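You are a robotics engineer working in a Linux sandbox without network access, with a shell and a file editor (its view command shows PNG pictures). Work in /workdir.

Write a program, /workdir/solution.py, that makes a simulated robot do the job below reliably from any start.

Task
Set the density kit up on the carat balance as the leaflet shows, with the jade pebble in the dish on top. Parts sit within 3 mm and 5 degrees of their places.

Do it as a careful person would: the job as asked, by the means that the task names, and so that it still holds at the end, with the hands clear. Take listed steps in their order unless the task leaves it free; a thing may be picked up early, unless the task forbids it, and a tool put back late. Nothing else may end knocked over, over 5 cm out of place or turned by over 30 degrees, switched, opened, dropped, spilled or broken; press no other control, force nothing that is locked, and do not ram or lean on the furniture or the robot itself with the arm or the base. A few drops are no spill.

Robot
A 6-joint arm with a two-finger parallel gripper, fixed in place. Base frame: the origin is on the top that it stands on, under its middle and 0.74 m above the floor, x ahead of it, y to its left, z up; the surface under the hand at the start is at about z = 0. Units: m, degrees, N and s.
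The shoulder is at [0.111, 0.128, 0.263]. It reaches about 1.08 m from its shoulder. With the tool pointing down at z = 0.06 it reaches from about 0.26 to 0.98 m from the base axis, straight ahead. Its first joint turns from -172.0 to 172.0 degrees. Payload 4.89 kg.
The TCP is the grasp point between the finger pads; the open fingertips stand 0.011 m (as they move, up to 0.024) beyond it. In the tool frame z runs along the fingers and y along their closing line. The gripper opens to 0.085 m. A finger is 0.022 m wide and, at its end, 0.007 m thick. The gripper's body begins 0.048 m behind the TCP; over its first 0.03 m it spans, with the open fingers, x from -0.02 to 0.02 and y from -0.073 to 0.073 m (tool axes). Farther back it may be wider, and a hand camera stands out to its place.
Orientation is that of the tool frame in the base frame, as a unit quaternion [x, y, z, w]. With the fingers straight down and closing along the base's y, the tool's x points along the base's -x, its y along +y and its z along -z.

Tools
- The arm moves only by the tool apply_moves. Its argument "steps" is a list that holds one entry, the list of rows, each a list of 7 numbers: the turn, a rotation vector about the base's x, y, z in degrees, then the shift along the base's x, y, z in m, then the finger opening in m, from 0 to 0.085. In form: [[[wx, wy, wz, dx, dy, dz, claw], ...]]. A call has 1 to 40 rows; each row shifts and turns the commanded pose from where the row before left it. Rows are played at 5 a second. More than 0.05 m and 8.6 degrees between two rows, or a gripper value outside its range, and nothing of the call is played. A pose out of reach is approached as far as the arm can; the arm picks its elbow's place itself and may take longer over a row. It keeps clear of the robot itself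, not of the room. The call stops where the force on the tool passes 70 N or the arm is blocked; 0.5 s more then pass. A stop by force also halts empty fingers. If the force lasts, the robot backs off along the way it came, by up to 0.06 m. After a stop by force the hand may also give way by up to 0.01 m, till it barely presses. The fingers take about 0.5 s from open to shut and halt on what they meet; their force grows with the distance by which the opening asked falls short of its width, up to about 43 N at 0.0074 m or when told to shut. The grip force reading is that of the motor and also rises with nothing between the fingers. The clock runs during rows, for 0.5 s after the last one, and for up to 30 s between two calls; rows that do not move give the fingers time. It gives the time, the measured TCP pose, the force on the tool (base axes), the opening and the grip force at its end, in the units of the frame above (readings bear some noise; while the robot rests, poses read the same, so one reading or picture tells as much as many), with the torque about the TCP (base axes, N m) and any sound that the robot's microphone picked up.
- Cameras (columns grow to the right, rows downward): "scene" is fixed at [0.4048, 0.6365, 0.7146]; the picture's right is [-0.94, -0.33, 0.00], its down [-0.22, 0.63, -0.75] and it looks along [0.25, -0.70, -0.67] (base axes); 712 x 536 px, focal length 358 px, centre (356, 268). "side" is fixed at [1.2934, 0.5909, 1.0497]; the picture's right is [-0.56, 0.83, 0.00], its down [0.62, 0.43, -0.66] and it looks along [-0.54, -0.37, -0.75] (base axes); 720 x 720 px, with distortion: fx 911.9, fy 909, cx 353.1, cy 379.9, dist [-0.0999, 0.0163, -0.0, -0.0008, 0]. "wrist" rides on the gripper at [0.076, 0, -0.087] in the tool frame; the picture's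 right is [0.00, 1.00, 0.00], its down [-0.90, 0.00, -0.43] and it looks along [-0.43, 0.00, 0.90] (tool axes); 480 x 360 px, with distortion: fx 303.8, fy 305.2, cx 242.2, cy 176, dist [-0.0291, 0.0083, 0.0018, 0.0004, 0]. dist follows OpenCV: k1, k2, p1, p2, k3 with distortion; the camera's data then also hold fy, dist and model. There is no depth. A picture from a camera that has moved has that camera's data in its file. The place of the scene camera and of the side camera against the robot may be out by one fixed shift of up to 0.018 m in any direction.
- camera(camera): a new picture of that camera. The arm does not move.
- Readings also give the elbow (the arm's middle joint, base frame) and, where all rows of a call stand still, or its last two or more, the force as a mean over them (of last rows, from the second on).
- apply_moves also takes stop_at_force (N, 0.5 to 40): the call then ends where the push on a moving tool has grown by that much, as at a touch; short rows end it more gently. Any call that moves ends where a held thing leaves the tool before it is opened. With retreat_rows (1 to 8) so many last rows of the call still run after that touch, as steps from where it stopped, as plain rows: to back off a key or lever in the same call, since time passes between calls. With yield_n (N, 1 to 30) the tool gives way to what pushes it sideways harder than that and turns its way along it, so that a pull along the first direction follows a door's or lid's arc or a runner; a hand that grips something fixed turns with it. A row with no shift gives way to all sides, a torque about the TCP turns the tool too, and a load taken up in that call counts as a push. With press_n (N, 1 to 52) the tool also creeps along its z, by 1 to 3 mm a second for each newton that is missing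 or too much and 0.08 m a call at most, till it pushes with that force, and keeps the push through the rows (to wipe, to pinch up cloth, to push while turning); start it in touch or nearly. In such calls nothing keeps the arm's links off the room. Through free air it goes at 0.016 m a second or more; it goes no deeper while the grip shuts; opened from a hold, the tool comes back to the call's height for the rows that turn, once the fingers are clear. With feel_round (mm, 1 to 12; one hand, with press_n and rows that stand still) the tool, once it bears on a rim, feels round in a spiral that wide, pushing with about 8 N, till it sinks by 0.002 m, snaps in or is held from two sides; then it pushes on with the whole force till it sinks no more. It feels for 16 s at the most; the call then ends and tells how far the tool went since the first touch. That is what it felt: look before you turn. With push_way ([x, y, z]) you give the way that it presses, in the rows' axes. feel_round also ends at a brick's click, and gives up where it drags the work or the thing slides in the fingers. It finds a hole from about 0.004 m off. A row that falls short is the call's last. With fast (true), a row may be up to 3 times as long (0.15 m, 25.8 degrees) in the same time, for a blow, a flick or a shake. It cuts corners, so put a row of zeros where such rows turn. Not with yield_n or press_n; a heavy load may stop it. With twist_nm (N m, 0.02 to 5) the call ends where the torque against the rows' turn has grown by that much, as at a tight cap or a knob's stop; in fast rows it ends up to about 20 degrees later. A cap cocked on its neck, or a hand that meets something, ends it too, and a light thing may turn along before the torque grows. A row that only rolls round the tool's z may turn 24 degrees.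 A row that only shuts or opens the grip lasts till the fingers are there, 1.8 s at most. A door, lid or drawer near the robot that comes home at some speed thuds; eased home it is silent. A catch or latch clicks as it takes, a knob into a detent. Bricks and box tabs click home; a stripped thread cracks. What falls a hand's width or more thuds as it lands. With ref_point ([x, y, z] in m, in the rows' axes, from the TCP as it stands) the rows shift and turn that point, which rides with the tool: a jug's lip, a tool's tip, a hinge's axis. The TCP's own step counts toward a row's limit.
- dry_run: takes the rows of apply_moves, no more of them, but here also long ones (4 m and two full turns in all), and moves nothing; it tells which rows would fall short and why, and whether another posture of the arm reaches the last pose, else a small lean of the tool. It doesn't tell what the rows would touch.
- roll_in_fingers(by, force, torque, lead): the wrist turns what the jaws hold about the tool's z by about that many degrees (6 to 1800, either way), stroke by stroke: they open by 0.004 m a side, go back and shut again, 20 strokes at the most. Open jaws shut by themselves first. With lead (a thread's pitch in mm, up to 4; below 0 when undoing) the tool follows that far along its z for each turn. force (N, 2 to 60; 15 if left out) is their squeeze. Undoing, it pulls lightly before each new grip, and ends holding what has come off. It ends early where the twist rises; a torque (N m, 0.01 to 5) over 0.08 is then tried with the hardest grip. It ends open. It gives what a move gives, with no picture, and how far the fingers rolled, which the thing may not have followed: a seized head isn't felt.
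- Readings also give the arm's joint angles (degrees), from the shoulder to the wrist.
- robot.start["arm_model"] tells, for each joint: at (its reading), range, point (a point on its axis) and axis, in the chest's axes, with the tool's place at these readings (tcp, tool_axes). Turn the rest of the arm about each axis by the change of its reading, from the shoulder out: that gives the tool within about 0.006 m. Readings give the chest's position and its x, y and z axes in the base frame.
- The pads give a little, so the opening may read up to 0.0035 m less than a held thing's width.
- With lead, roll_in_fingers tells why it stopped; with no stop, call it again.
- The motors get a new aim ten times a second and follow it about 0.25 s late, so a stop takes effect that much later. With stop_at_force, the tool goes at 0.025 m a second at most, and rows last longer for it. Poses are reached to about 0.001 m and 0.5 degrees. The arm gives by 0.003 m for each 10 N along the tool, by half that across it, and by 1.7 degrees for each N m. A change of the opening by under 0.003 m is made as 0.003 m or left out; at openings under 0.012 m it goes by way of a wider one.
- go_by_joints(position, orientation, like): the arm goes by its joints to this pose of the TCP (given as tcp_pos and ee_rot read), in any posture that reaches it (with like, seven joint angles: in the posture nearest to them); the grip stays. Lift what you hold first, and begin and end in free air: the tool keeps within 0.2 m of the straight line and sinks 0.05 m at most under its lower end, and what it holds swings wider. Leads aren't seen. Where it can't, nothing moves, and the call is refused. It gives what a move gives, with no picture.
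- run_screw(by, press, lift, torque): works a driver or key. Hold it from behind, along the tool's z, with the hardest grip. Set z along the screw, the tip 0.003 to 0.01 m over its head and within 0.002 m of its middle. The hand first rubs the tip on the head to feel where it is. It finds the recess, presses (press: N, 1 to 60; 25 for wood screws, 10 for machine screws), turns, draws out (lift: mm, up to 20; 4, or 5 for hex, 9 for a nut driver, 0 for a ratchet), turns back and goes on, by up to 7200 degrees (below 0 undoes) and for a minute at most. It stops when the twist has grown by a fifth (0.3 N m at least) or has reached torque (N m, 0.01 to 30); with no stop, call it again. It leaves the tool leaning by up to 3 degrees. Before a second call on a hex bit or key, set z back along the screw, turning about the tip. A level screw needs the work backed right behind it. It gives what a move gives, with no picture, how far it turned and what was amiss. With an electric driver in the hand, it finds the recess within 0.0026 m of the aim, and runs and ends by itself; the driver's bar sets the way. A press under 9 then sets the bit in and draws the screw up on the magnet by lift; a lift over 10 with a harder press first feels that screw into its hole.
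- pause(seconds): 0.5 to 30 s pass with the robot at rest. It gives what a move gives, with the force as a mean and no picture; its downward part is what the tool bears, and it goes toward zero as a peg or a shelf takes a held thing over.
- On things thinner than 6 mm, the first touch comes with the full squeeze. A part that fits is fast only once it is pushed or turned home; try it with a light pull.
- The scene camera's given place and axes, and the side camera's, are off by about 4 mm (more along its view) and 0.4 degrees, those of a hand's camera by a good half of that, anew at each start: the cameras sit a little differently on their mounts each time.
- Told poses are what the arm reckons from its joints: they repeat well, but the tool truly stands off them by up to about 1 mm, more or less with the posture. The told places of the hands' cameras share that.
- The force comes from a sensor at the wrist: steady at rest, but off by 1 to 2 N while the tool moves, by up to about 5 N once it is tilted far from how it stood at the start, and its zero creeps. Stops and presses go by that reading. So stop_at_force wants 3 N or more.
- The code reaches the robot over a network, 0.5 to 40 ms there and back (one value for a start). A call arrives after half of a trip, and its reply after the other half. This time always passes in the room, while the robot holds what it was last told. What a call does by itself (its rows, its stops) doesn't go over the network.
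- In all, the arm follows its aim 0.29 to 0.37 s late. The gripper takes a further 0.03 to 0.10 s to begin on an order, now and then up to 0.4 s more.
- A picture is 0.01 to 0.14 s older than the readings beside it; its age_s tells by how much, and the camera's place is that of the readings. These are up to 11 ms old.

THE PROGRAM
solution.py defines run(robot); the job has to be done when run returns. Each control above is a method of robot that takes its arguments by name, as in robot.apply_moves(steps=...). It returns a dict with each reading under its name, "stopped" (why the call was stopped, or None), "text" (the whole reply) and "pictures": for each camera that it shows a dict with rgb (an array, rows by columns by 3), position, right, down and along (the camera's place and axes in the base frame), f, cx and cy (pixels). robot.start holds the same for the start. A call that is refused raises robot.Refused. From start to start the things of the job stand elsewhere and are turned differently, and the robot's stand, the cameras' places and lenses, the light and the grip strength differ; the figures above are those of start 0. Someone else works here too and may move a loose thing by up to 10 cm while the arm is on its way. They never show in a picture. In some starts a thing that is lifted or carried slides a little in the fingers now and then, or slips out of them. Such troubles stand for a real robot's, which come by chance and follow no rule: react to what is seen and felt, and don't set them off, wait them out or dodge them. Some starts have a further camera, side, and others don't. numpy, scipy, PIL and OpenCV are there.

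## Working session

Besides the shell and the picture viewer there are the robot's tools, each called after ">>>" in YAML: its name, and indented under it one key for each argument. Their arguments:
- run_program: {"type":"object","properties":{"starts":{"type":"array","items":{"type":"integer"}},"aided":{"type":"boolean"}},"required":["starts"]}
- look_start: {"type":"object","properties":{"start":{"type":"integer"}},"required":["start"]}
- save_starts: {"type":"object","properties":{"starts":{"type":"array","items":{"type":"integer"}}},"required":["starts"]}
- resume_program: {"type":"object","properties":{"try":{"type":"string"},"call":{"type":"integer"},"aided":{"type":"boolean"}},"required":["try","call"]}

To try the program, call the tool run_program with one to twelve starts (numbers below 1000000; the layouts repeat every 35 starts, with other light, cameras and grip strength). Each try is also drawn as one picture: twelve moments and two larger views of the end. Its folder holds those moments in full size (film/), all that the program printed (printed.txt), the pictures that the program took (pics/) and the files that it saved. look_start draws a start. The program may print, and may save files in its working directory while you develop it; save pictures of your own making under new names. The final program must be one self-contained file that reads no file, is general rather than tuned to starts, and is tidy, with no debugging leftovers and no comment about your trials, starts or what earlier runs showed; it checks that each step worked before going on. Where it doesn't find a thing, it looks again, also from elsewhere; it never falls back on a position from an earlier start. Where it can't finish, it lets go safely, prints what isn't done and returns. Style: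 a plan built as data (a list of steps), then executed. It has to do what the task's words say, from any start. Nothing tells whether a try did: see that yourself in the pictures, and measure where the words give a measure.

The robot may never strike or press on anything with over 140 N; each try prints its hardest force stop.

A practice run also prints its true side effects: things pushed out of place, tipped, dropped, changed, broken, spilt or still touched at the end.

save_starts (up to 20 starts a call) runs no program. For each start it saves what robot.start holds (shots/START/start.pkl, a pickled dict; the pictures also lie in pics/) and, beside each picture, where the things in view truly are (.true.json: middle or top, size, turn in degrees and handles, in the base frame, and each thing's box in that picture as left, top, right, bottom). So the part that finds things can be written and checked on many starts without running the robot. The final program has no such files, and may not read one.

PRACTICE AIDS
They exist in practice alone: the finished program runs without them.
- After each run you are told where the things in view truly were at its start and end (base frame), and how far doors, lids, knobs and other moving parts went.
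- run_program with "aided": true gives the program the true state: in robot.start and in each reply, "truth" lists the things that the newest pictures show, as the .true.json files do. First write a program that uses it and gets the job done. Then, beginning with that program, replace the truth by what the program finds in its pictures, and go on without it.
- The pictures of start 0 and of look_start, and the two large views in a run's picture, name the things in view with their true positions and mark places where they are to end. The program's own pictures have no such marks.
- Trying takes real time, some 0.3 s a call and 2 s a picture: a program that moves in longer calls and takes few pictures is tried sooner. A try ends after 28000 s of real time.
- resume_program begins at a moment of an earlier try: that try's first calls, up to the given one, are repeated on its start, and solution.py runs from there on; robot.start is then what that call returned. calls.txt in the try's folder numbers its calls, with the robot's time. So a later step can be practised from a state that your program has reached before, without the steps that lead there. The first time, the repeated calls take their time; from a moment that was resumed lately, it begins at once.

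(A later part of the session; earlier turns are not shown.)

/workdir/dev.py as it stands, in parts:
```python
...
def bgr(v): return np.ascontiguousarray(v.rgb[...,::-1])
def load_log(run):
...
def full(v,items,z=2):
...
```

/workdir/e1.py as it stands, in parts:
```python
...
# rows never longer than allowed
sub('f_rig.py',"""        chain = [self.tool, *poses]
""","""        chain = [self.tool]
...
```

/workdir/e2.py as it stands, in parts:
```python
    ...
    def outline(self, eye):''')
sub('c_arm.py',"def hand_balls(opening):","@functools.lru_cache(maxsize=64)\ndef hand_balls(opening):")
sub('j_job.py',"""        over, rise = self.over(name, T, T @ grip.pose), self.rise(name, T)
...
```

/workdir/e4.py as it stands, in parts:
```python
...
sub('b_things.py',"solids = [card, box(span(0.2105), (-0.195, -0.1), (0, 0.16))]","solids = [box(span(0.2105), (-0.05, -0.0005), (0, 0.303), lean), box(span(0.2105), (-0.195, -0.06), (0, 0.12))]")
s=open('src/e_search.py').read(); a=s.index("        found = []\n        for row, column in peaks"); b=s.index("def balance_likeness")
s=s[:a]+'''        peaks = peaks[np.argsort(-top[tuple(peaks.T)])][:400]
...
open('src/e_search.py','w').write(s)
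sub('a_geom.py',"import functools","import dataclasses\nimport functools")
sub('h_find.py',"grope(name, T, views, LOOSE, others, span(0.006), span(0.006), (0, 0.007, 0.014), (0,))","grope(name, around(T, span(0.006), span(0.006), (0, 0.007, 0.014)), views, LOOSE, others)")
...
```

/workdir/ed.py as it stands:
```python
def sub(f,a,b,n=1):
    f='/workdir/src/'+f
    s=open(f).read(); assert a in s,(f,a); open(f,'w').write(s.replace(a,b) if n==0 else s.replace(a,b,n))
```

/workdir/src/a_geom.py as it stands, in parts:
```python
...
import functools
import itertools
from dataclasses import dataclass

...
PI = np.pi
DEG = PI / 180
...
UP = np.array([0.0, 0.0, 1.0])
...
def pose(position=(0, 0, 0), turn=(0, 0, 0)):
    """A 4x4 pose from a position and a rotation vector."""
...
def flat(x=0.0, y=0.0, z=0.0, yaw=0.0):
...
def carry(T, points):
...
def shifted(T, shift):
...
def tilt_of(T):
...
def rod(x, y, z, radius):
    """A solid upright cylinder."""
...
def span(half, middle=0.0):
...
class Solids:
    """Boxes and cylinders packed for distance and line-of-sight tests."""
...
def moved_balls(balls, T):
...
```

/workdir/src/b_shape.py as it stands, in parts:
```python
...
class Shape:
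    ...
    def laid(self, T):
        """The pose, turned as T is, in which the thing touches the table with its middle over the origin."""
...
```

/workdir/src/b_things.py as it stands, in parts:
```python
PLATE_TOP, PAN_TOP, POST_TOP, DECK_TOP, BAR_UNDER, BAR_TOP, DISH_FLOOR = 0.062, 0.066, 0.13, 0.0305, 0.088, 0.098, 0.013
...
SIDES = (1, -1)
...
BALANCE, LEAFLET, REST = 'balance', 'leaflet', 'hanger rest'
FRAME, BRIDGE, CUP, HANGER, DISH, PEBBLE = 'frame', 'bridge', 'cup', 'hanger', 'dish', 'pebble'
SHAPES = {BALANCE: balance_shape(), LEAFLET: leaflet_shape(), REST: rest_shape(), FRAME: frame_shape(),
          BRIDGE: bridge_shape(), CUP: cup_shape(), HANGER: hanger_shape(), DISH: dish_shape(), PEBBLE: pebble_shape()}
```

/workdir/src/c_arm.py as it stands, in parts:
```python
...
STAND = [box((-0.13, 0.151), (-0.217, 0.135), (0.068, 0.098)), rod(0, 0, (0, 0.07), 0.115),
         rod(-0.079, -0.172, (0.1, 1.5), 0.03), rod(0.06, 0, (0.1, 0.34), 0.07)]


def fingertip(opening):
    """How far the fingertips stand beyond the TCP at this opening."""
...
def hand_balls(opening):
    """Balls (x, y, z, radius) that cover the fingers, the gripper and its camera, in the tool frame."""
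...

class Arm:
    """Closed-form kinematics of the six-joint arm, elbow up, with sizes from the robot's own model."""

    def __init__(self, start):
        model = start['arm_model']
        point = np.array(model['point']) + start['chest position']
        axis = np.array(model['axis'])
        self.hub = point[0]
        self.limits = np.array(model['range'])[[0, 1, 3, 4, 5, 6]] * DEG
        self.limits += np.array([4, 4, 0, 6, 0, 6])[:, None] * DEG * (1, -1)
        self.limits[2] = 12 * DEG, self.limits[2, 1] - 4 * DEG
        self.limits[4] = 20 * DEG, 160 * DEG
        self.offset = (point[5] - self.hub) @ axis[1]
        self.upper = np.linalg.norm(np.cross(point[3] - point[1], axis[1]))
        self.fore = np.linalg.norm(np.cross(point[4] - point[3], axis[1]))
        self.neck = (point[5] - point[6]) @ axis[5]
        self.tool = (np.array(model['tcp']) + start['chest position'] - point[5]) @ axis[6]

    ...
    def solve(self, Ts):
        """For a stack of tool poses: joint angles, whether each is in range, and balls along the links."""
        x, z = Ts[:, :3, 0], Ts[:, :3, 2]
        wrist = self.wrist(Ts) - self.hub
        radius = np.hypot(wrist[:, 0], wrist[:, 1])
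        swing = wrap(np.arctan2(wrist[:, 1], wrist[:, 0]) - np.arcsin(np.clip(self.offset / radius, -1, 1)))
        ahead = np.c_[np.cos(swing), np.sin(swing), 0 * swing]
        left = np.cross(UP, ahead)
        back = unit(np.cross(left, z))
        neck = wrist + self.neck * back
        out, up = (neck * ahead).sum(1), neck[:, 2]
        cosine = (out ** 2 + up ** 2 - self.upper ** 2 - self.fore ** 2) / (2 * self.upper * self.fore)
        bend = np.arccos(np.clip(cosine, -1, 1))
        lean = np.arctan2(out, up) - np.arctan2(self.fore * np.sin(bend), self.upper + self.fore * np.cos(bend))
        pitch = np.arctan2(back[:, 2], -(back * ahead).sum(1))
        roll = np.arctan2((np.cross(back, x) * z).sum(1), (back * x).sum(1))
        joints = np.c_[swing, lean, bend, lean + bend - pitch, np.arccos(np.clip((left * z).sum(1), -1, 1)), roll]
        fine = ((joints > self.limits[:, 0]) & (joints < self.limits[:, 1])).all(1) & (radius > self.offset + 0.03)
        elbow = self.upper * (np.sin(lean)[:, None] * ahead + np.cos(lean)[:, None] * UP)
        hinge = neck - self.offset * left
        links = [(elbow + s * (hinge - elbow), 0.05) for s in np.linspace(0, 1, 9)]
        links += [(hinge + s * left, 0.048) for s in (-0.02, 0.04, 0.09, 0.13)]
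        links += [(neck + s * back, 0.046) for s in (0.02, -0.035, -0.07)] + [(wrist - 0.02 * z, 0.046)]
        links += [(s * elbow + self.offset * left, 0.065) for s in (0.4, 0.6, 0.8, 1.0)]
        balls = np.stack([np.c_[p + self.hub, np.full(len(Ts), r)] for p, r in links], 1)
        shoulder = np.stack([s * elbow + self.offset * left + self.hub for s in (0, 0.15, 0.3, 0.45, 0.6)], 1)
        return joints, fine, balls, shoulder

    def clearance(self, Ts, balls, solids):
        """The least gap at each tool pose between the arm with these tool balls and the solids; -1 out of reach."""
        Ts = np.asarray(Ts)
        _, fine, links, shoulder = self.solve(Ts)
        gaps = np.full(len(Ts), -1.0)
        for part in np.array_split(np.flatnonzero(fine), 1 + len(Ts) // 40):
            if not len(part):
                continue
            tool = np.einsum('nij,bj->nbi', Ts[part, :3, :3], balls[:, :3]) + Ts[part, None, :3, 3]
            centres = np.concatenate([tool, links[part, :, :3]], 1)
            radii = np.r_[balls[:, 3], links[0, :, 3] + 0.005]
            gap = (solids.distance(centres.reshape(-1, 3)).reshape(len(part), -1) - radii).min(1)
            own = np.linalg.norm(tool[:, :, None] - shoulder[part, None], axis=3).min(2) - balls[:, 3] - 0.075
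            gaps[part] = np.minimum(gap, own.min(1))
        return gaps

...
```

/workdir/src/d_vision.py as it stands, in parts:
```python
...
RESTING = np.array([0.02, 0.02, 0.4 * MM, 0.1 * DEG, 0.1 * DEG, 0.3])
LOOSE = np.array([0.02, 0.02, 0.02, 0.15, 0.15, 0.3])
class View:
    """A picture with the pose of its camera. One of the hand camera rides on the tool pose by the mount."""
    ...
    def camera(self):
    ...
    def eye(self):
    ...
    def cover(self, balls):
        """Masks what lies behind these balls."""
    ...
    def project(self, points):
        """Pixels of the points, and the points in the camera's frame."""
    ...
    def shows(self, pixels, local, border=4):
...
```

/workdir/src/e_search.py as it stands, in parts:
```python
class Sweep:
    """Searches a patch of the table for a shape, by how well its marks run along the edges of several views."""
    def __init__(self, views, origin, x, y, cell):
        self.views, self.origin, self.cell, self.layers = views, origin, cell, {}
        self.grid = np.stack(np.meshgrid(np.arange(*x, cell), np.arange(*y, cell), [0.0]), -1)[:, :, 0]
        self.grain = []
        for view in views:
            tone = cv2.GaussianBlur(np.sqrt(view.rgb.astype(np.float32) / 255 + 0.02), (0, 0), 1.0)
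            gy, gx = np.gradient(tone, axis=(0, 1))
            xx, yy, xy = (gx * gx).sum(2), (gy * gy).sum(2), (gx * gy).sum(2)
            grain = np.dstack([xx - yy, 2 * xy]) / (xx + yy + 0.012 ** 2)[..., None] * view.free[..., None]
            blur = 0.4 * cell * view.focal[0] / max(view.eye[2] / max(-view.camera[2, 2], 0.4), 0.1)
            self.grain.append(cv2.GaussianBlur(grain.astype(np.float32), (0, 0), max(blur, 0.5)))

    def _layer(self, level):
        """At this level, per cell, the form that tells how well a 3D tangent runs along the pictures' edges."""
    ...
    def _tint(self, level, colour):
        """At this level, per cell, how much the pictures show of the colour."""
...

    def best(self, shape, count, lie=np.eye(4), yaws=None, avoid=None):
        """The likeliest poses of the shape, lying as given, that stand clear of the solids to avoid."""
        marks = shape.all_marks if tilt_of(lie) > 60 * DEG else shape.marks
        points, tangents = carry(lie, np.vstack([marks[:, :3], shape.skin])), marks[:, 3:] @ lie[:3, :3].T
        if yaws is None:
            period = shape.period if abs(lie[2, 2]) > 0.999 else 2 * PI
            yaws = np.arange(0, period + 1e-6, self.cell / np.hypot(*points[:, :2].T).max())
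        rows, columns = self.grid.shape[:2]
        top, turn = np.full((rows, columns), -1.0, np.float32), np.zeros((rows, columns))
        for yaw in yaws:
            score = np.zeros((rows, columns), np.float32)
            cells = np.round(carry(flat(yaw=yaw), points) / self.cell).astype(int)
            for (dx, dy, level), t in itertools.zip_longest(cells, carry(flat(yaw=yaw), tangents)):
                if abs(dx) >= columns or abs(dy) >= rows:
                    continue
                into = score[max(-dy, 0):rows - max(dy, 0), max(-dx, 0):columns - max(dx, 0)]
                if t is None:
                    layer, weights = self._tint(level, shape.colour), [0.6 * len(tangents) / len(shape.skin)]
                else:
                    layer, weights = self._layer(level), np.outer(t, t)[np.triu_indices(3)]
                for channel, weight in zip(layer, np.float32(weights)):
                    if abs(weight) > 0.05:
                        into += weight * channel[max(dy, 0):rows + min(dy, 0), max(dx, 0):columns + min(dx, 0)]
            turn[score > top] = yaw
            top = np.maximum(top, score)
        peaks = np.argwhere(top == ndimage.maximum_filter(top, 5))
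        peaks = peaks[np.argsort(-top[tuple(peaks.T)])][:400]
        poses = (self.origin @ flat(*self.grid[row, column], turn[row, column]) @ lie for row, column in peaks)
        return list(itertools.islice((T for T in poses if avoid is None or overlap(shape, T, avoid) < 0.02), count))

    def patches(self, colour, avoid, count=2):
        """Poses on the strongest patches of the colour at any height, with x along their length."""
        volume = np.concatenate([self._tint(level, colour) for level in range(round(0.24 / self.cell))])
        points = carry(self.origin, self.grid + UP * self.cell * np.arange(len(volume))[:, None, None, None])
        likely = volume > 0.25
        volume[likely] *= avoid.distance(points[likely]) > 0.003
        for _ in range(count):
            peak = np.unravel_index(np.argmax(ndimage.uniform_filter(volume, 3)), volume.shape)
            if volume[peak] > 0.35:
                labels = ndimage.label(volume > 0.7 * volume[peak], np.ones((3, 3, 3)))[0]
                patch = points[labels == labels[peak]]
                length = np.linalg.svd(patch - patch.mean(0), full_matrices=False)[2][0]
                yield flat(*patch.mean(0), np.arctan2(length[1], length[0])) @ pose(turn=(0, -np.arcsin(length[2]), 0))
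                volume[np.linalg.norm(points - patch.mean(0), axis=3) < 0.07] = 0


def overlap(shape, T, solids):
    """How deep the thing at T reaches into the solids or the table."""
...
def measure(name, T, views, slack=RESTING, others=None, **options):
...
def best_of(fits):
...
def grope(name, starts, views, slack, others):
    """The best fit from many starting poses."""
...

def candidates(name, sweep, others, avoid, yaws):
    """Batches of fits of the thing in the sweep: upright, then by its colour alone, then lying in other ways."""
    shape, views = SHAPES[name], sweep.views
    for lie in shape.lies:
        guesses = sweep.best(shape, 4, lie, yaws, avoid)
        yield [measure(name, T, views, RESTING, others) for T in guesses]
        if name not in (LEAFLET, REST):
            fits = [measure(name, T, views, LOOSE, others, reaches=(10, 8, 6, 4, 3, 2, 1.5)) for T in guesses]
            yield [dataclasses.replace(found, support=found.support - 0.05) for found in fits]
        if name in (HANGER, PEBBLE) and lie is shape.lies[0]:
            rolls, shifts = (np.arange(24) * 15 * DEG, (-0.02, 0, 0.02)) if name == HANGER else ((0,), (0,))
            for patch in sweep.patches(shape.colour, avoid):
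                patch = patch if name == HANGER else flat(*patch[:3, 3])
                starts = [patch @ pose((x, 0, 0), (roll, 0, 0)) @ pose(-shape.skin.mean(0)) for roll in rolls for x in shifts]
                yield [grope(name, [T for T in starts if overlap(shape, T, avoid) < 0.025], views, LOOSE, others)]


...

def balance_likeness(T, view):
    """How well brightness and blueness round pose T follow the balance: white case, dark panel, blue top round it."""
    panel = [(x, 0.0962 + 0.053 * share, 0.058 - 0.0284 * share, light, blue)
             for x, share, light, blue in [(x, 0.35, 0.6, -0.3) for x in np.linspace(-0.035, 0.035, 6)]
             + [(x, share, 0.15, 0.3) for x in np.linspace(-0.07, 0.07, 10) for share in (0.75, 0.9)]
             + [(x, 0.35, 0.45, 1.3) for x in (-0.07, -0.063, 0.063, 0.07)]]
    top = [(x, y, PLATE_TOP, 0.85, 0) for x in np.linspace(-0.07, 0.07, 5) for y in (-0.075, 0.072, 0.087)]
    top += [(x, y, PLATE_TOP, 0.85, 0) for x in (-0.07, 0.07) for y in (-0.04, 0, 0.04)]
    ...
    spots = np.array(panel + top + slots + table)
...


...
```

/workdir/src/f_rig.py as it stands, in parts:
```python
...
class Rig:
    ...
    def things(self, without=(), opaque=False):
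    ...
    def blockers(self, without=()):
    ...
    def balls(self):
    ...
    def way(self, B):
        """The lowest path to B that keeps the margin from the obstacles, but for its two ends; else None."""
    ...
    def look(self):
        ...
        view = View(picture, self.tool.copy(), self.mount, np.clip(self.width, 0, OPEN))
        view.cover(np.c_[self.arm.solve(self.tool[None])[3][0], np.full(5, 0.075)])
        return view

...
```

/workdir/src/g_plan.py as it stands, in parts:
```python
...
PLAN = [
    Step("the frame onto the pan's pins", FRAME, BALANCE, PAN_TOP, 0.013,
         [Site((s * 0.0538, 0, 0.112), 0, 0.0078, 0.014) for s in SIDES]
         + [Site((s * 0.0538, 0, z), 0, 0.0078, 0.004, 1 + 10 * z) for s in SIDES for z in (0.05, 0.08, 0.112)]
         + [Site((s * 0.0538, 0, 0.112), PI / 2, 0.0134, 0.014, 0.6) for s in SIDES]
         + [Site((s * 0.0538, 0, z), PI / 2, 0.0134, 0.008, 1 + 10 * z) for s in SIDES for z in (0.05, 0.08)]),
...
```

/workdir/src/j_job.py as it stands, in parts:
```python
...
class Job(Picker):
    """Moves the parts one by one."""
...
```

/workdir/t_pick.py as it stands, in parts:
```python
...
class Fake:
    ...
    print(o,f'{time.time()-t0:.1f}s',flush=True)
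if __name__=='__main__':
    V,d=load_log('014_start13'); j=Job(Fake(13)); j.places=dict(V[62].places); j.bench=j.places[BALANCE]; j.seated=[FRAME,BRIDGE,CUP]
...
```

View /workdir/runs/024_start115/film.png

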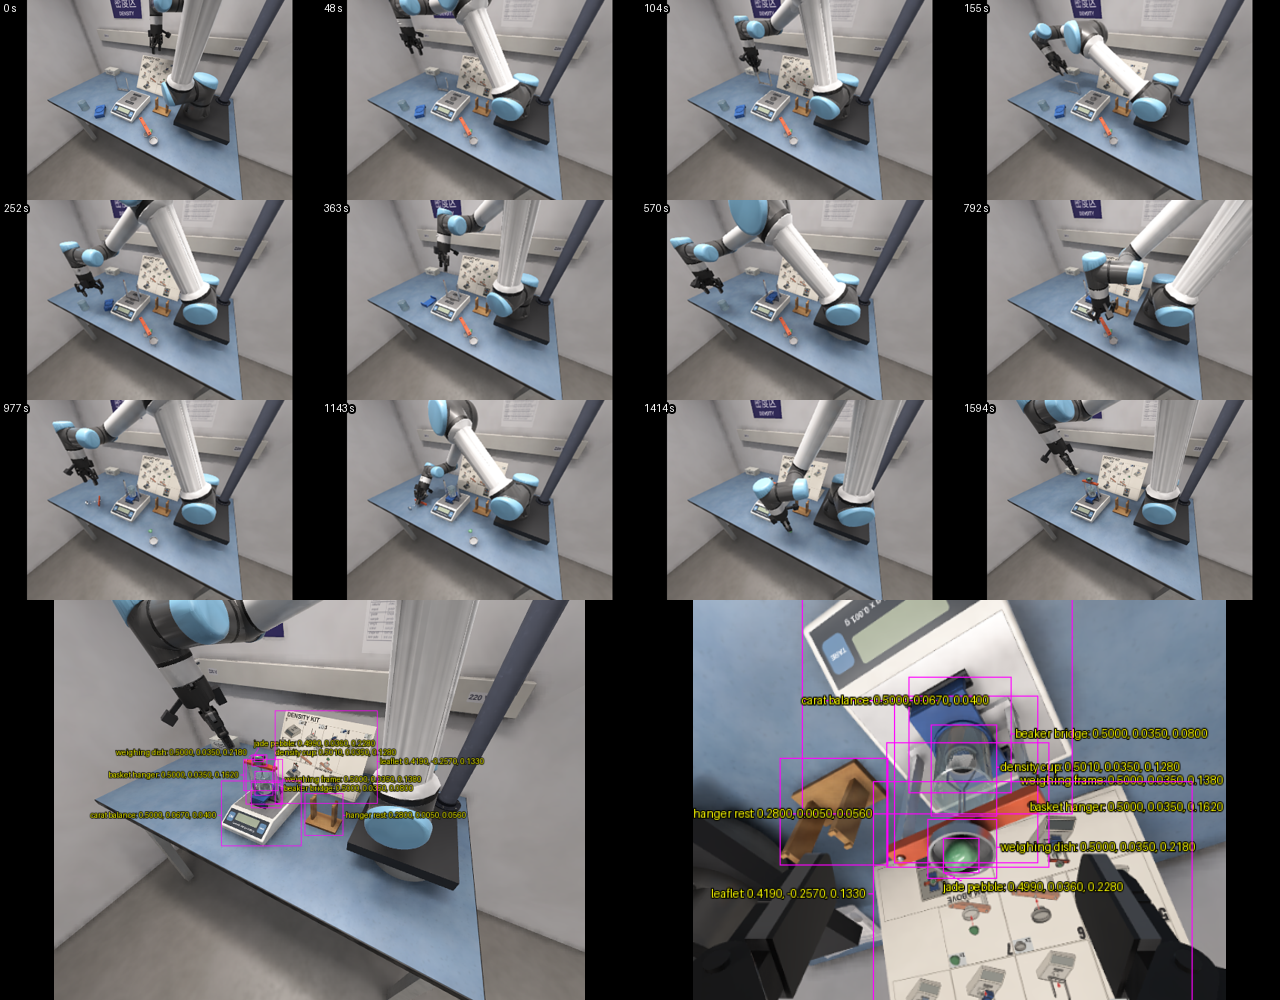

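```bash
cd /workdir && cat > solution.py <<'E'
def run(robot):
    s = robot.start
    print(s['text'][:900])
    for claw in (0.032, 0.05, 0.085):
        try:
            print('DRY', robot.dry_run(steps=[[[0, 0, 0, 0, 0, 0, claw]] * 5])['text'][:400])
        except Exception as e:
            print(e)
        r = robot.apply_moves(steps=[[[0, 0, 0, 0, 0, 0, claw]] * 5])
        print(claw, r['tcp_pos'], r['joint angles'], r['force'], r['stopped'])
        if r['stopped']:
            print(r['text'][:900])
            break
E
```

```text
(no output)
```

>>> resume_program:
  try: "024_start115"
  call: 402

```text
start 115: the program ran to its end; ended at 938 s after 6 calls; force stops 1, the hardest at 547 N; side effects: dk hanger was dropped, not set down; dk bridge was dropped, not set down; dk frame was dropped, not set down; picture: runs/025_start115/film.png
truly, at the start (base frame, m): weighing frame middle [0.717, -0.082, 0.072], turned -169.0 degrees; beaker bridge middle [0.668, 0.21, 0.018], turned 43.0 degrees; density cup middle [0.805, 0.232, 0.035], turned 69.0 degrees; basket hanger middle [0.28, 0.22, 0.053], turned 146.0 degrees; weighing dish middle [0.22, 0.239, 0.011], turned -73.0 degrees; jade pebble middle [0.269, 0.188, 0.008], turned -115.0 degrees; leaflet middle [0.419, -0.257, 0.133], turned 177.0 degrees; hanger rest middle [0.28, 0.005, 0.056], turned 180.0 degrees; carat balance middle [0.5, 0.067, 0.04], turned 180.0 degrees
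truly, at the end (base frame, m): weighing frame middle [0.5, 0.035, 0.138], turned 0.0 degrees; beaker bridge middle [0.5, 0.035, 0.08], turned 0.0 degrees; density cup middle [0.501, 0.035, 0.128], turned 75.0 degrees; basket hanger middle [0.682, 0.213, 0.015], turned -156.0 degrees; weighing dish middle [0.22, 0.239, 0.011], turned -73.0 degrees; jade pebble middle [0.269, 0.188, 0.008], turned -115.0 degrees; carat balance middle [0.5, 0.067, 0.04], turned -180.0 degrees
time: 932.5
tcp_pos: [0.6813, 0.2027, 0.1563]
ee_rot: [0.424, 0.732, -0.267, 0.461]
force: [0.2, 0.2, -3.6]
mean force: [0.53, 0.25, -3.33]
ft_torque: [-0.34, -0.19, -0.09]
gripper_width: 0.0317
gripper_force: 0.0
joint angles: [25.4, 45.3, 0.0, 98.7, 153.3, 154.0, 79.7]
elbow: [0.3299, 0.136, 0.5619]
joints allow a turn about the tool's z of: [90.0, -250.0]
chest position: [0.0, -0.0002, 0.2629]
chest axes: [[1.0, 0.0, 0.0], [0.0, 1.0, 0.0], [0.0, 0.0, 1.0]]
DRY every row is in reach
0.032 [0.6814, 0.2027, 0.1562] [25.4, 45.3, 0.0, 98.7, 153.3, 154.0, 79.7] [0.1, 0.2, -3.6] None
DRY every row is in reach
0.05 [0.6813, 0.2028, 0.1562] [25.4, 45.3, 0.0, 98.7, 153.3, 154.0, 79.7] [0.3, 0.2, -3.2] None
DRY every row is in reach
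0.085 [0.8235, 0.0822, 0.2991] [14.0, 50.2, 0.0, 73.4, 137.7, 169.2, 104.5] [76.9, -62.5, 16.4] stopped in row 1: the force on the tool passed its limit at 547 N (the readings are from after the stop); the commanded pose is now the measured one
time: 937.5
tcp_pos: [0.8235, 0.0822, 0.2991]
ee_rot: [0.599, 0.482, -0.242, 0.592]
force: [76.9, -62.5, 16.4]
mean force: [10.01, -5.8, -17.46]
ft_torque: [0.57, 0.6, 0.15]
gripper_width: 0.0413
gripper_force: 0.0
joint angles: [14.0, 50.2, 0.0, 73.4, 137.7, 169.2, 104.5]
elbow: [0.375, 0.0849, 0.5349]
joints allow a turn about the tool's z of: [0.0, 0.0]
chest position: [0.0, -0.0005, 0.2629]
chest axes: [[1.0, -0.001, 0.0005], [0.001, 1.0, 0.0004], [-0.0005, -0.0004, 1.0]]
stops so far: 1, the hardest at 547 N
stopped in row 1: the force on the tool passed its limit at 547 N (the readings are from after the stop); the commanded pose is now the measured one
```

```bash
cd /workdir && cat > solution.py <<'E'
def run(robot):
    for c in ('wrist', 'side', 'scene'):
        robot.camera(camera=c)
    for claw in (0.05, 0.06, 0.07, 0.078, 0.085):
        r = robot.apply_moves(steps=[[[0, 0, 0, 0, 0, 0, claw]] * 3])
        print(claw, r['tcp_pos'], r['gripper_width'], r['gripper_force'], r['force'], r['ft_torque'], r['stopped'])
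        robot.camera(camera='side')
        if r['stopped']:
            break
E
```

```text
(no output)
```

>>> resume_program:
  try: "024_start115"
  call: 402

```text
start 115: the program ran to its end; ended at 939 s after 9 calls; force stops 1, the hardest at 471 N; side effects: dk hanger was dropped, not set down; dk bridge was dropped, not set down; dk frame was dropped, not set down; pressed on weighing bench with the arm or base; picture: runs/026_start115/film.png
truly, at the start (base frame, m): weighing frame middle [0.717, -0.082, 0.072], turned -169.0 degrees; beaker bridge middle [0.668, 0.21, 0.018], turned 43.0 degrees; density cup middle [0.805, 0.232, 0.035], turned 69.0 degrees; basket hanger middle [0.28, 0.22, 0.053], turned 146.0 degrees; weighing dish middle [0.22, 0.239, 0.011], turned -73.0 degrees; jade pebble middle [0.269, 0.188, 0.008], turned -115.0 degrees; leaflet middle [0.419, -0.257, 0.133], turned 177.0 degrees; hanger rest middle [0.28, 0.005, 0.056], turned 180.0 degrees; carat balance middle [0.5, 0.067, 0.04], turned 180.0 degrees
truly, at the end (base frame, m): weighing frame middle [0.5, 0.035, 0.138], turned 0.0 degrees; beaker bridge middle [0.5, 0.035, 0.08], turned 0.0 degrees; density cup middle [0.501, 0.035, 0.128], turned 75.0 degrees; basket hanger middle [0.747, 0.049, 0.012], turned -159.0 degrees; weighing dish middle [0.22, 0.239, 0.011], turned -73.0 degrees; jade pebble middle [0.269, 0.188, 0.008], turned -115.0 degrees; carat balance middle [0.5, 0.067, 0.04], turned -180.0 degrees
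0.05 [0.6813, 0.2027, 0.1562] 0.0496 0.1 [0.1, 0.1, -3.1] [-0.29, -0.17, -0.06] None
0.06 [0.6827, 0.2021, 0.1534] 0.06 0.1 [7.9, 1.6, -16.6] [-0.76, -1.08, -0.43] None
0.07 [0.7372, 0.1794, 0.0869] 0.0544 0.1 [339.0, -8.8, 214.0] [10.67, 13.82, -15.72] stopped in row 1: the force on the tool passed its limit at 471 N (the readings are from after the stop); the commanded pose is now the measured one
```

```bash
cd /workdir && ls runs/026_start115/pics | grep png | tail -8; python - <<'E'
from dev import *
fs=sorted(glob.glob('runs/026_start115/pics/*.png'),key=os.path.getmtime)
w=[f for f in fs if 'wrist' in f][-1]; sd=sorted(f for f in fs if 'side' in f)[-4:]
ims=[cv2.resize(cv2.imread(w),(640,480))]
for f in sd[:1]+sd[-2:]:
    p=json.load(open(f[:-3]+'json')); p['rgb']=cv2.imread(f)[...,::-1]; v=View(p); c=v.project(np.array([[.68,.2,.13]]))[0][0].astype(int)
    im=cv2.copyMakeBorder(bgr(v),200,200,200,200,0); ims.append(cv2.resize(im[c[1]+200-120:c[1]+200+120,c[0]+200-160:c[0]+200+160],(640,480),interpolation=cv2.INTER_CUBIC))
cv2.imwrite('v/a.png',np.vstack([np.hstack(ims[:2]),np.hstack(ims[2:])]))
E
```

```text
456_wrist.png
457_side.png
458_scene.png
460_side.png
462_side.png
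464_side.png
```

View /workdir/v/a.png

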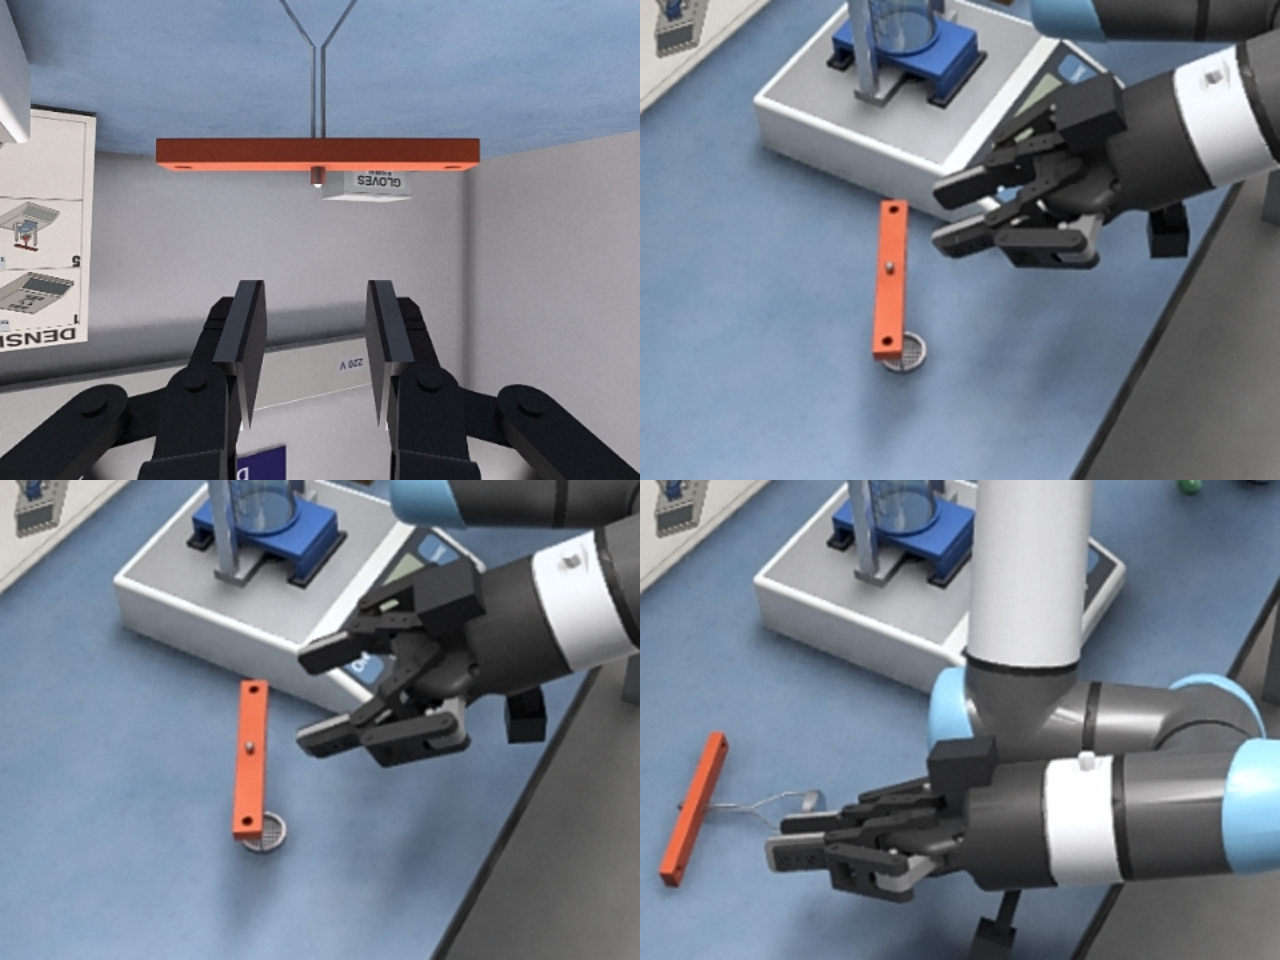

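```bash
cd /workdir && cat > t_self.py <<'E'
from t_pick import *
V,d=load_log('024_start115'); arm=Arm(d['start'])
T=V[133].tool.copy(); T[:3,3]=(.6816,.2029,.156)
def gaps(arm,T,o):
    j,f,links,sh=arm.solve(T[None]); h=moved_balls(hand_balls(o),T); L=links[0]
    D=np.linalg.norm(h[:,None,:3]-L[None,:,:3],axis=2)-h[:,None,3]-L[None,:,3]
    return j[0]/DEG,D
for o in (.032,.055,.085):
    j,D=gaps(arm,T,o); print(o,j.round(),(D.min(0)[:13]*1000).round(),D[:,:13].argmin(0)); print('  fingers only',(D[:-9].min(0)[:13]*1000).round())
# all views so far: j5 range and least gap to forearm (links 0..9)
rows=[]
for f in sorted(glob.glob('runs/0[12][0-9]_start*/log.pkl')):
    try: dd=pickle.load(open(f,'rb'))
    except Exception: continue
    if 'arm_model' not in dd['start']: continue
    a=Arm(dd['start'])
    for e in dd['log']:
        if e[0]=='view':
            j,D=gaps(a,e[1]['tool'],max(e[6],0)); rows.append([*j,D[:-9,:10].min(),D[:,:10].min()])
R=np.array(rows); print(len(R)); print(np.percentile(R,[0,.1,1,5,95,99,99.9,100],axis=0).round(3))
E
python t_self.py
```

```text
0.032 [ 25.  45.  99. 154. 154.  79.] [373. 328. 283. 239. 194. 151. 108.  63.  16.  14.  20.  13.  11.] [99 99 99 98 97 96 95 85 85 85 95 97 99]
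  fingers only [391. 343. 295. 248. 201. 155. 111.  63.  16.  14.  39.  70.  99.]
0.055 [ 25.  45.  99. 154. 154.  79.] [373. 328. 283. 239. 194. 151. 105.  57.   9.   9.  20.  13.  11.] [99 99 99 98 97 96 85 85 85 85 95 97 99]
  fingers only [391. 343. 295. 248. 201. 154. 105.  57.   9.   9.  31.  70.  99.]
0.085 [ 25.  45.  99. 154. 154.  79.] [373. 328. 283. 239. 194. 148.  99.  50.   2.   4.  20.  13.  11.] [99 99 99 98 97 85 85 85 85 85 95 97 99]
  fingers only [391. 343. 295. 246. 197. 148.  99.  50.   2.   4.  22.  60.  94.]
2631
[[-133.005  -61.561    9.721   54.539   45.366 -168.962    0.012    0.011]
 [-105.18   -59.673   12.682   56.92    46.141 -168.22     0.02     0.011]
 [-100.132  -51.321   19.296   74.58    60.385 -166.191    0.064    0.039]
 [ -89.687  -23.325   36.728   85.218   77.028 -141.493    0.09     0.07 ]
 [   9.015   58.148  146.677  140.608  104.409  144.978    0.154    0.076]
 [  22.664   66.505  153.812  158.856  130.594  166.507    0.176    0.076]
 [  45.528   76.673  156.631  201.586  153.245  168.687    0.197    0.076]
 [  66.575   81.428  157.534  243.299  154.037  168.851    0.199    0.076]]
```

```bash
cd /workdir && python - <<'E'
from ed import sub
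sub('c_arm.py','self.limits[4] = 20 * DEG, 160 * DEG','self.limits[4] = 25 * DEG, 142 * DEG')
sub('c_arm.py','''        shoulder = np.stack(''','''        fine &= least_gap(Ts, OPEN_HAND, balls[:, :10]) > 0.03
        shoulder = np.stack(''')
sub('c_arm.py','''        shoulder = np.stack([s * elbow + self.offset * left + self.hub for s in (0, 0.15, 0.3, 0.45, 0.6)], 1)
''','''        shoulder = np.stack([np.c_[s * elbow + self.offset * left + self.hub, np.full(len(Ts), 0.075)]
                             for s in (0, 0.15, 0.3, 0.45, 0.6)], 1)
''')
sub('c_arm.py','''            own = np.linalg.norm(tool[:, :, None] - shoulder[part, None], axis=3).min(2) - balls[:, 3] - 0.075
            gaps[part] = np.minimum(gap, own.min(1))
''','''            gaps[part] = np.minimum(gap, least_gap(Ts[part], balls, np.hstack([shoulder[part], links[part, 5:9]])))
''')
sub('c_arm.py','''class Arm:
''','''def least_gap(Ts, balls, links):
    """At each tool pose, the least gap between these tool balls and that pose's balls on the arm."""
    centres = np.einsum('nij,bj->nbi', Ts[:, :3, :3], balls[:, :3]) + Ts[:, None, :3, 3]
    apart = np.linalg.norm(centres[:, :, None] - links[:, None, :, :3], axis=3)
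    return (apart - balls[:, 3:] - links[:, None, :, 3]).min((1, 2))


class Arm:
''')
sub('c_arm.py','''rod(0.06, 0, (0.1, 0.34), 0.07)]
''','''rod(0.06, 0, (0.1, 0.34), 0.07)]
OPEN_HAND = np.array([(0.083, 0, -0.102, 0.03), (-0.04, 0, -0.105, 0.025), (0, 0, -0.15, 0.042)]
                     + [(0, s * 0.055, z, 0.024) for s in SIDES for z in (-0.01, -0.05, -0.09)])
''')
sub('c_arm.py','''joint angles, whether each is in range, and balls along the links."""''','''joint angles, whether each is in range, and balls along the links and the shoulder.

        In range also means that the open hand stays well away from the forearm.
        """''')
sub('f_rig.py','view.cover(np.c_[self.arm.solve(self.tool[None])[3][0], np.full(5, 0.075)])','view.cover(self.arm.solve(self.tool[None])[3][0])')
E
cat > t_crop.py <<'E'
from dev import *
def crop(v,p,h=0.1,size=380):
    px,loc=v.project(np.array([p]))
    if not v.shows(px,loc,30)[0]: return None
    r=h*v.focal[0]/loc[0,2]; M=np.array([[size/2/r,0,size/2-px[0,0]*size/2/r],[0,size/2/r,size/2-px[0,1]*size/2/r]])
    return cv2.warpAffine(bgr(v),M,(size,size),flags=cv2.INTER_CUBIC)
if __name__=='__main__':
    rows=[]
    for run,a,p in [('024_start104',66,(.084,-.605,.132)),('024_start109',18,(.799,-.009,.026)),('024_start111',18,(.776,-.026,.092)),('024_start113',59,(.056,-.906,.018))]:
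        V,d=load_log(run); ims=[]
        for i in range(a,len(V)):
            c=crop(V[i],p,size=330)
            if c is not None: cv2.putText(c,str(i),(4,18),0,.6,(255,255,255),2); ims.append(c)
        rows.append(np.hstack(ims[:4]))
        print(run,[l.strip()[:75] for l in open(f'runs/{run}/notes.txt')][-7:])
    cv2.imwrite('v/a.png',np.vstack(rows))
E
python t_crop.py
```

```text
024_start104 ['[62|178] trouble cup', '[62|179] event cup slipped [ 0.085 -0.6    0.23 ]', '[65|186] seated bridge s0.53 n1.9 c0.4 [  85.1 -599.6   62.6] y-89.9 t0.2 [', '[69|194] seek cup s0.42 n4.8 c1.0 [ 207.9 -545.1   86.5] y-0.2 t89.4', '[75|206] seek cup s0.34 n3.2 c1.0 [ 161.5 -522.    87. ] y-1.2 t89.4', '[81|218] seek cup s0.32 n7.2 c1.0 [ 168.6 -542.3   87. ] y-88.7 t89.5', '[87|230] seek cup s0.35 n4.1 c1.0 [ -225.5 -1122.5     0.9] y-89.6 t0.1']
024_start109 ['[17|44] in hand frame s0.83 n0.5 c1.0 d[-0.7 -0.4 -0. ] r[-0.  -0.   0.3]', '[17|47] trouble frame', '[17|48] event frame slipped [ 0.722 -0.077  0.118]', '[21|57] seek frame s0.42 n2.3 c1.0 [825.3 -89.1  13.2] y-162.7 t93.1', '[27|69] seek frame s0.43 n1.1 c1.0 [ 694.5 -158.8   59.7] y-101.4 t90.0', '[33|81] seek frame s0.49 n2.0 c1.0 [ 730.6 -229.5    2.3] y16.7 t0.0', '[39|93] seek frame s0.41 n6.6 c1.0 [823.6 -89.7  15.4] y-162.0 t93.1']
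024_start111 ['[17|44] in hand frame s0.86 n0.5 c1.0 d[0.2 0.4 0. ] r[-0.1 -0.1  0.2]', '[17|47] trouble frame', '[17|48] event frame slipped [ 0.622 -0.019  0.119]', '[21|57] seek frame s0.36 n2.6 c1.0 [ 632.3 -113.3   75.2] y180.0 t92.9', '[27|69] seek frame s0.37 n1.2 c1.0 [ 697.8 -106.2   56.2] y91.9 t90.0', '[33|81] seek frame s0.34 n2.2 c1.0 [ 681.  -179.3   56.5] y118.1 t90.0', '[39|93] seek frame s0.30 n4.9 c1.0 [498.  -98.2 119.3] y131.7 t90.0']
024_start113 ['[55|161] trouble bridge', '[55|162] event bridge slipped [ 0.008 -0.883  0.164]', '[58|169] seated frame s0.75 n2.0 c1.0 [ 134.9 -550.7   66.8] y89.8 t0.2 [0.', '[62|177] seek bridge s0.00 n0.0 c1.0 [0. 0. 0.] y0.0 t0.0', '[68|189] seek bridge s0.32 n1.5 c0.8 [  50.3 -905.2   61.9] y-146.7 t95.8', '[74|201] seek bridge s0.33 n2.9 c0.8 [  51.7 -911.2   50.5] y-179.8 t90.0', '[80|213] seek bridge s0.33 n4.6 c0.7 [  47.2 -908.4   29.5] y-2.3 t90.0']
```

View /workdir/v/a.png

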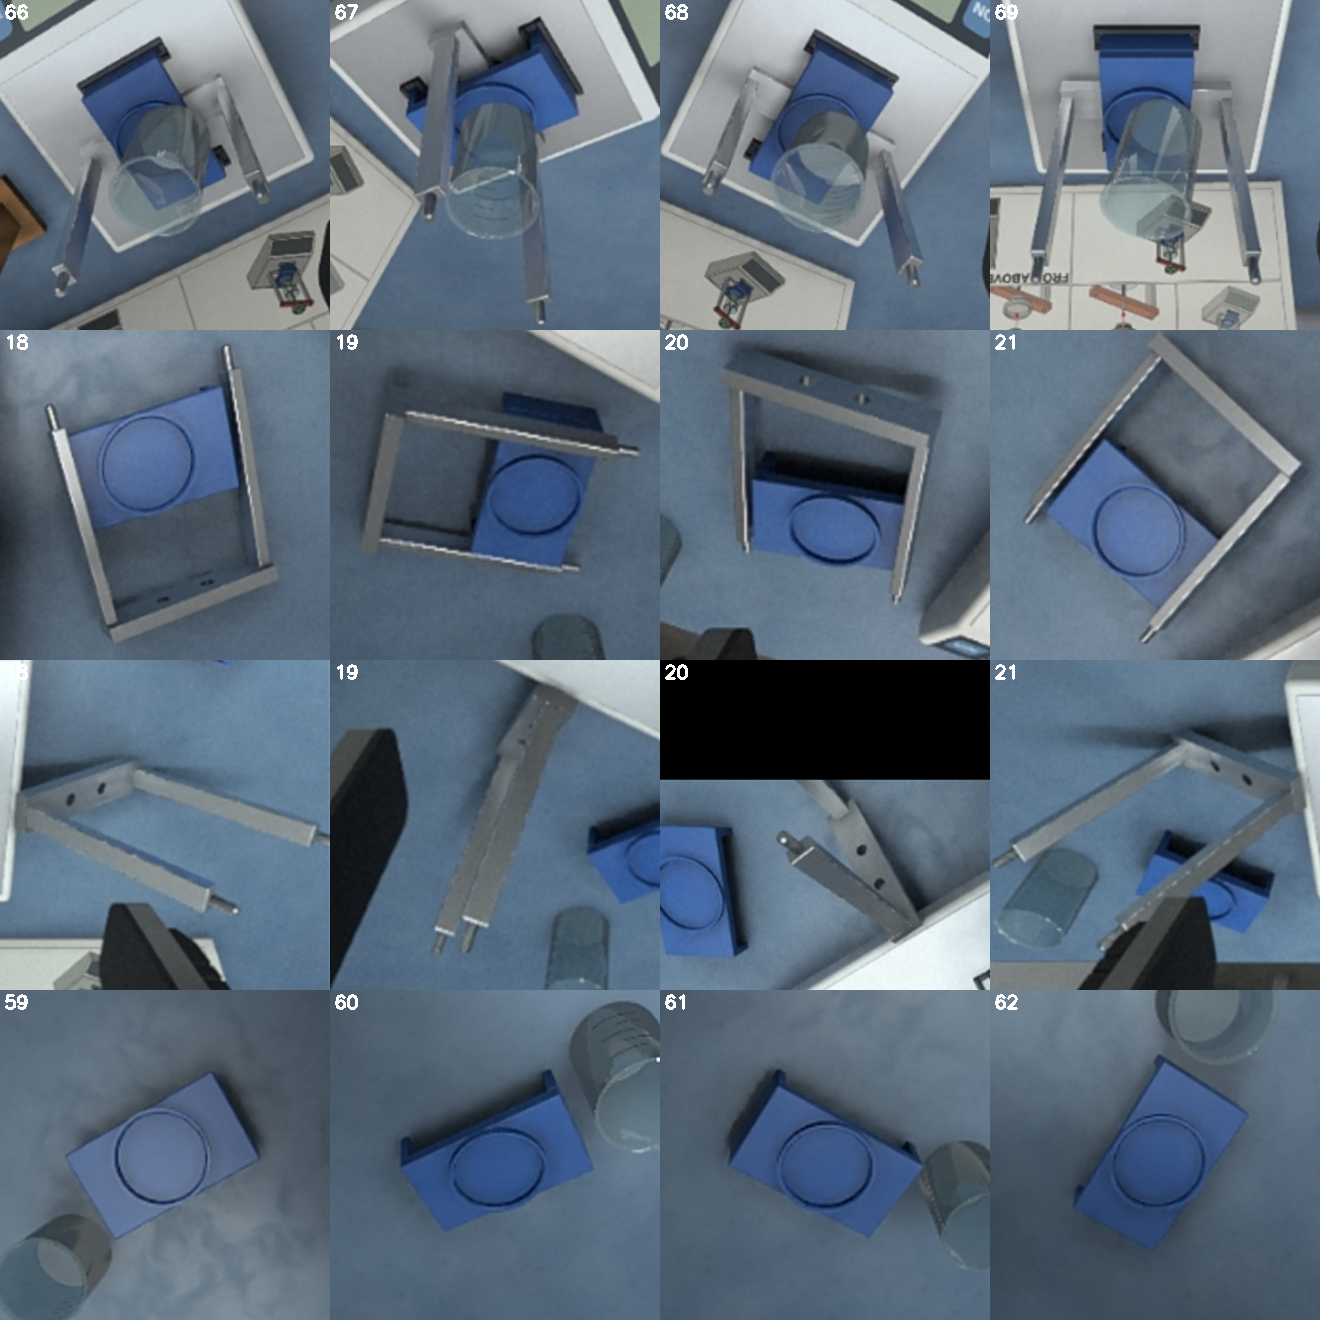

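```bash
cd /workdir && python - <<'E'
from ed import sub
s=open('src/e_search.py').read()
i=s.index('    def best(self, shape'); j=s.index('    def patches(')
s=s[:i]+'''    def _peaks(self, shape, lie, yaws):
        """Pairs (score, pose) of the shape, lying as given, that score more than their neighbours, the best first."""
        marks = shape.all_marks if tilt_of(lie) > 60 * DEG else shape.marks
        points, tangents = carry(lie, np.vstack([marks[:, :3], shape.skin])), marks[:, 3:] @ lie[:3, :3].T
        if yaws is None:
            period = shape.period if abs(lie[2, 2]) > 0.999 else 2 * PI
            yaws = np.arange(0, period + 1e-6, self.cell / np.hypot(*points[:, :2].T).max())
        rows, columns = self.grid.shape[:2]
        top, turn = np.full((rows, columns), -1.0, np.float32), np.zeros((rows, columns))
        first, second = np.triu_indices(3)
        for yaw in yaws:
            score, ways = np.zeros((rows, columns), np.float32), carry(flat(yaw=yaw), tangents)
            cells = np.round(carry(flat(yaw=yaw), points) / self.cell).astype(int).tolist()
            for (dx, dy, level), weights in itertools.zip_longest(cells, (ways[:, first] * ways[:, second]).tolist()):
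                if abs(dx) >= columns or abs(dy) >= rows:
                    continue
                into = score[max(-dy, 0):rows - max(dy, 0), max(-dx, 0):columns - max(dx, 0)]
                layer = self._layer(level) if weights else self._tint(level, shape.colour)
                layer = layer[:, max(dy, 0):rows + min(dy, 0), max(dx, 0):columns + min(dx, 0)]
                for channel, weight in zip(layer, weights or [0.6 * len(tangents) / len(shape.skin)]):
                    if abs(weight) > 0.05:
                        into += weight * channel
            turn[score > top] = yaw
            top = np.maximum(top, score)
        peaks = np.argwhere(top == ndimage.maximum_filter(top, 5))
        for row, column in peaks[np.argsort(-top[tuple(peaks.T)])][:400]:
            yield top[row, column] / len(marks), self.origin @ flat(*self.grid[row, column], turn[row, column]) @ lie

    def best(self, shape, count, lies=(np.eye(4),), yaws=None, avoid=None):
        """The likeliest poses of the shape, lying in one of these ways, that rest on the table or on the solids to avoid."""
        peaks = heapq.merge(*(self._peaks(shape, lie, yaws) for lie in lies), key=lambda pair: -pair[0])
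        return list(itertools.islice((T for _, T in peaks if avoid is None or abs(overlap(shape, T, avoid)) < 0.02), count))

    def coarser(self):
        return Sweep(self.views, self.origin, *self.ranges, 0.007)

'''+s[j:]
i=s.index('def candidates('); j=s.index('def balance_likeness')
s=s[:i]+'''def odd_lies(shape):
    """The ways in which a fallen part may rest: leaning with any side up, or lying on top of something."""
    leans = [pose(turn=(tilt, 0, 0)) @ flat(yaw=spin) for tilt in np.arange(1, 12) * 15 * DEG
             for spin in np.linspace(0, shape.period, 1 + int(shape.period * np.sin(tilt) / (16 * DEG)), endpoint=False)]
    return [shape.laid(T) for T in leans] + [shifted(lie, UP * h) for lie in shape.lies for h in np.arange(0.014, 0.16, 0.007)]


def candidates(name, sweep, others, avoid):
    """Batches of fits of the thing in the sweep: upright, by its colour alone, lying in other ways, and in any way."""
    shape, views = SHAPES[name], sweep.views
    for lie in shape.lies:
        guesses = sweep.best(shape, 4, [lie], np.arange(-24, 25, 1.2) * DEG if name == LEAFLET else None, avoid)
        yield [measure(name, T, views, RESTING, others) for T in guesses]
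        if name not in (LEAFLET, REST):
            fits = [measure(name, T, views, LOOSE, others, reaches=(10, 8, 6, 4, 3, 2, 1.5)) for T in guesses]
            yield [dataclasses.replace(found, support=found.support - 0.05) for found in fits]
        if name in (HANGER, PEBBLE) and lie is shape.lies[0]:
            rolls, shifts = (np.arange(24) * 15 * DEG, (-0.02, 0, 0.02)) if name == HANGER else ((0,), (0,))
            for patch in sweep.patches(shape.colour, avoid):
                patch = patch if name == HANGER else flat(*patch[:3, 3])
                starts = [patch @ pose((x, 0, 0), (roll, 0, 0)) @ pose(-shape.skin.mean(0)) for roll in rolls for x in shifts]
                yield [grope(name, [T for T in starts if overlap(shape, T, avoid) < 0.025], views, LOOSE, others)]
    if name in (FRAME, BRIDGE, CUP, DISH):
        guesses = sweep.coarser().best(shape, 120, odd_lies(shape), avoid=avoid)
        fits = [grope(name, guesses[first::4], views, LOOSE, others) for first in range(4)]
        yield [dataclasses.replace(found, support=found.support - 0.05) for found in fits]


def search(name, sweeps, others, avoid):
    """Fits of the thing anywhere in the sweeps that rest on the table or on the solids to avoid, the best first."""
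    fits = []
    for batches in zip(*(candidates(name, sweep, others, avoid) for sweep in sweeps)):
        fits += [found for batch in batches for found in batch if -0.012 < overlap(SHAPES[name], found.pose, avoid) < 0.008]
        if best_of(fits).merit > 0.6:
            break
    return sorted(fits, key=lambda found: -found.merit)


'''+s[j:]
s=s.replace("self.views, self.origin, self.cell, self.layers = views, origin, cell, {}","self.views, self.origin, self.ranges, self.cell, self.layers = views, origin, (x, y), cell, {}")
s=s.replace("for batches in zip(*(candidates(name, sweep, others, avoid) for sweep in sweeps)):","for batches in itertools.zip_longest(*(candidates(name, sweep, others, avoid) for sweep in sweeps), fillvalue=()):")
open('src/e_search.py','w').write(s)
sub('a_geom.py','import itertools\n','import heapq\nimport itertools\n')
E
cat > t_odd.py <<'E'
from t_pick import *
from multiprocessing import Pool
def one(a):
    run,name,k,a0,p=a
    V,d=load_log(run); j=Job(Fake(int(run[9:]))); j.places=dict(V[a0].places); j.bench=j.places[BALANCE]; j.seated=[s.part for s in PLAN[:k]]
    views=V[a0:a0+4]; t0=time.time()
    centre=carry(j.places[name],SHAPES[name].middle)*(1,1,0)
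    near=Sweep(views,shifted(j.bench,centre-j.bench[:3,3]),span(.26),span(.26),.004); top=Sweep(views,j.bench@flat(z=PLATE_TOP),span(.15),span(.15),.004)
    F=search(name,[near,top],j.blockers([name]),Solids(STAND+j.things([name,CUP])))
    return f'{run} {time.time()-t0:.0f}s '+' | '.join(f'{f.merit:.2f} e{np.linalg.norm(carry(f.pose,SHAPES[name].middle)-p)*1000:.0f} t{tilt_of(f.pose)/DEG:.0f}' for f in F[:7])
if __name__=='__main__':
    cv2.setNumThreads(1)
    with Pool(2) as P: print('\n'.join(P.map(one,[('024_start104',CUP,2,66,(.084,-.605,.132)),('024_start109',FRAME,0,18,(.799,-.009,.026)),('024_start111',FRAME,0,18,(.776,-.026,.092)),('024_start113',BRIDGE,1,59,(.056,-.906,.018))],1)))
E
OMP_NUM_THREADS=1 python t_odd.py
```

```text
024_start104 22s 0.46 e7 t2 | 0.43 e8 t2 | 0.43 e7 t2 | 0.38 e134 t93 | 0.37 e132 t93 | 0.34 e142 t88 | 0.30 e86 t89
024_start109 66s 0.50 e11 t90 | 0.45 e23 t91 | 0.41 e12 t90 | 0.40 e11 t91 | 0.39 e20 t93 | 0.36 e17 t96 | 0.33 e197 t61
024_start111 66s 0.37 e242 t63 | 0.36 e223 t62 | 0.34 e146 t93 | 0.32 e145 t92 | 0.31 e153 t96 | 0.30 e155 t93 | 0.29 e200 t93
024_start113 1s 0.60 e1 t0 | 0.19 e77 t0 | 0.14 e54 t0 | 0.13 e75 t0 | 0.13 e273 t0 | 0.12 e271 t0 | 0.10 e275 t0
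```

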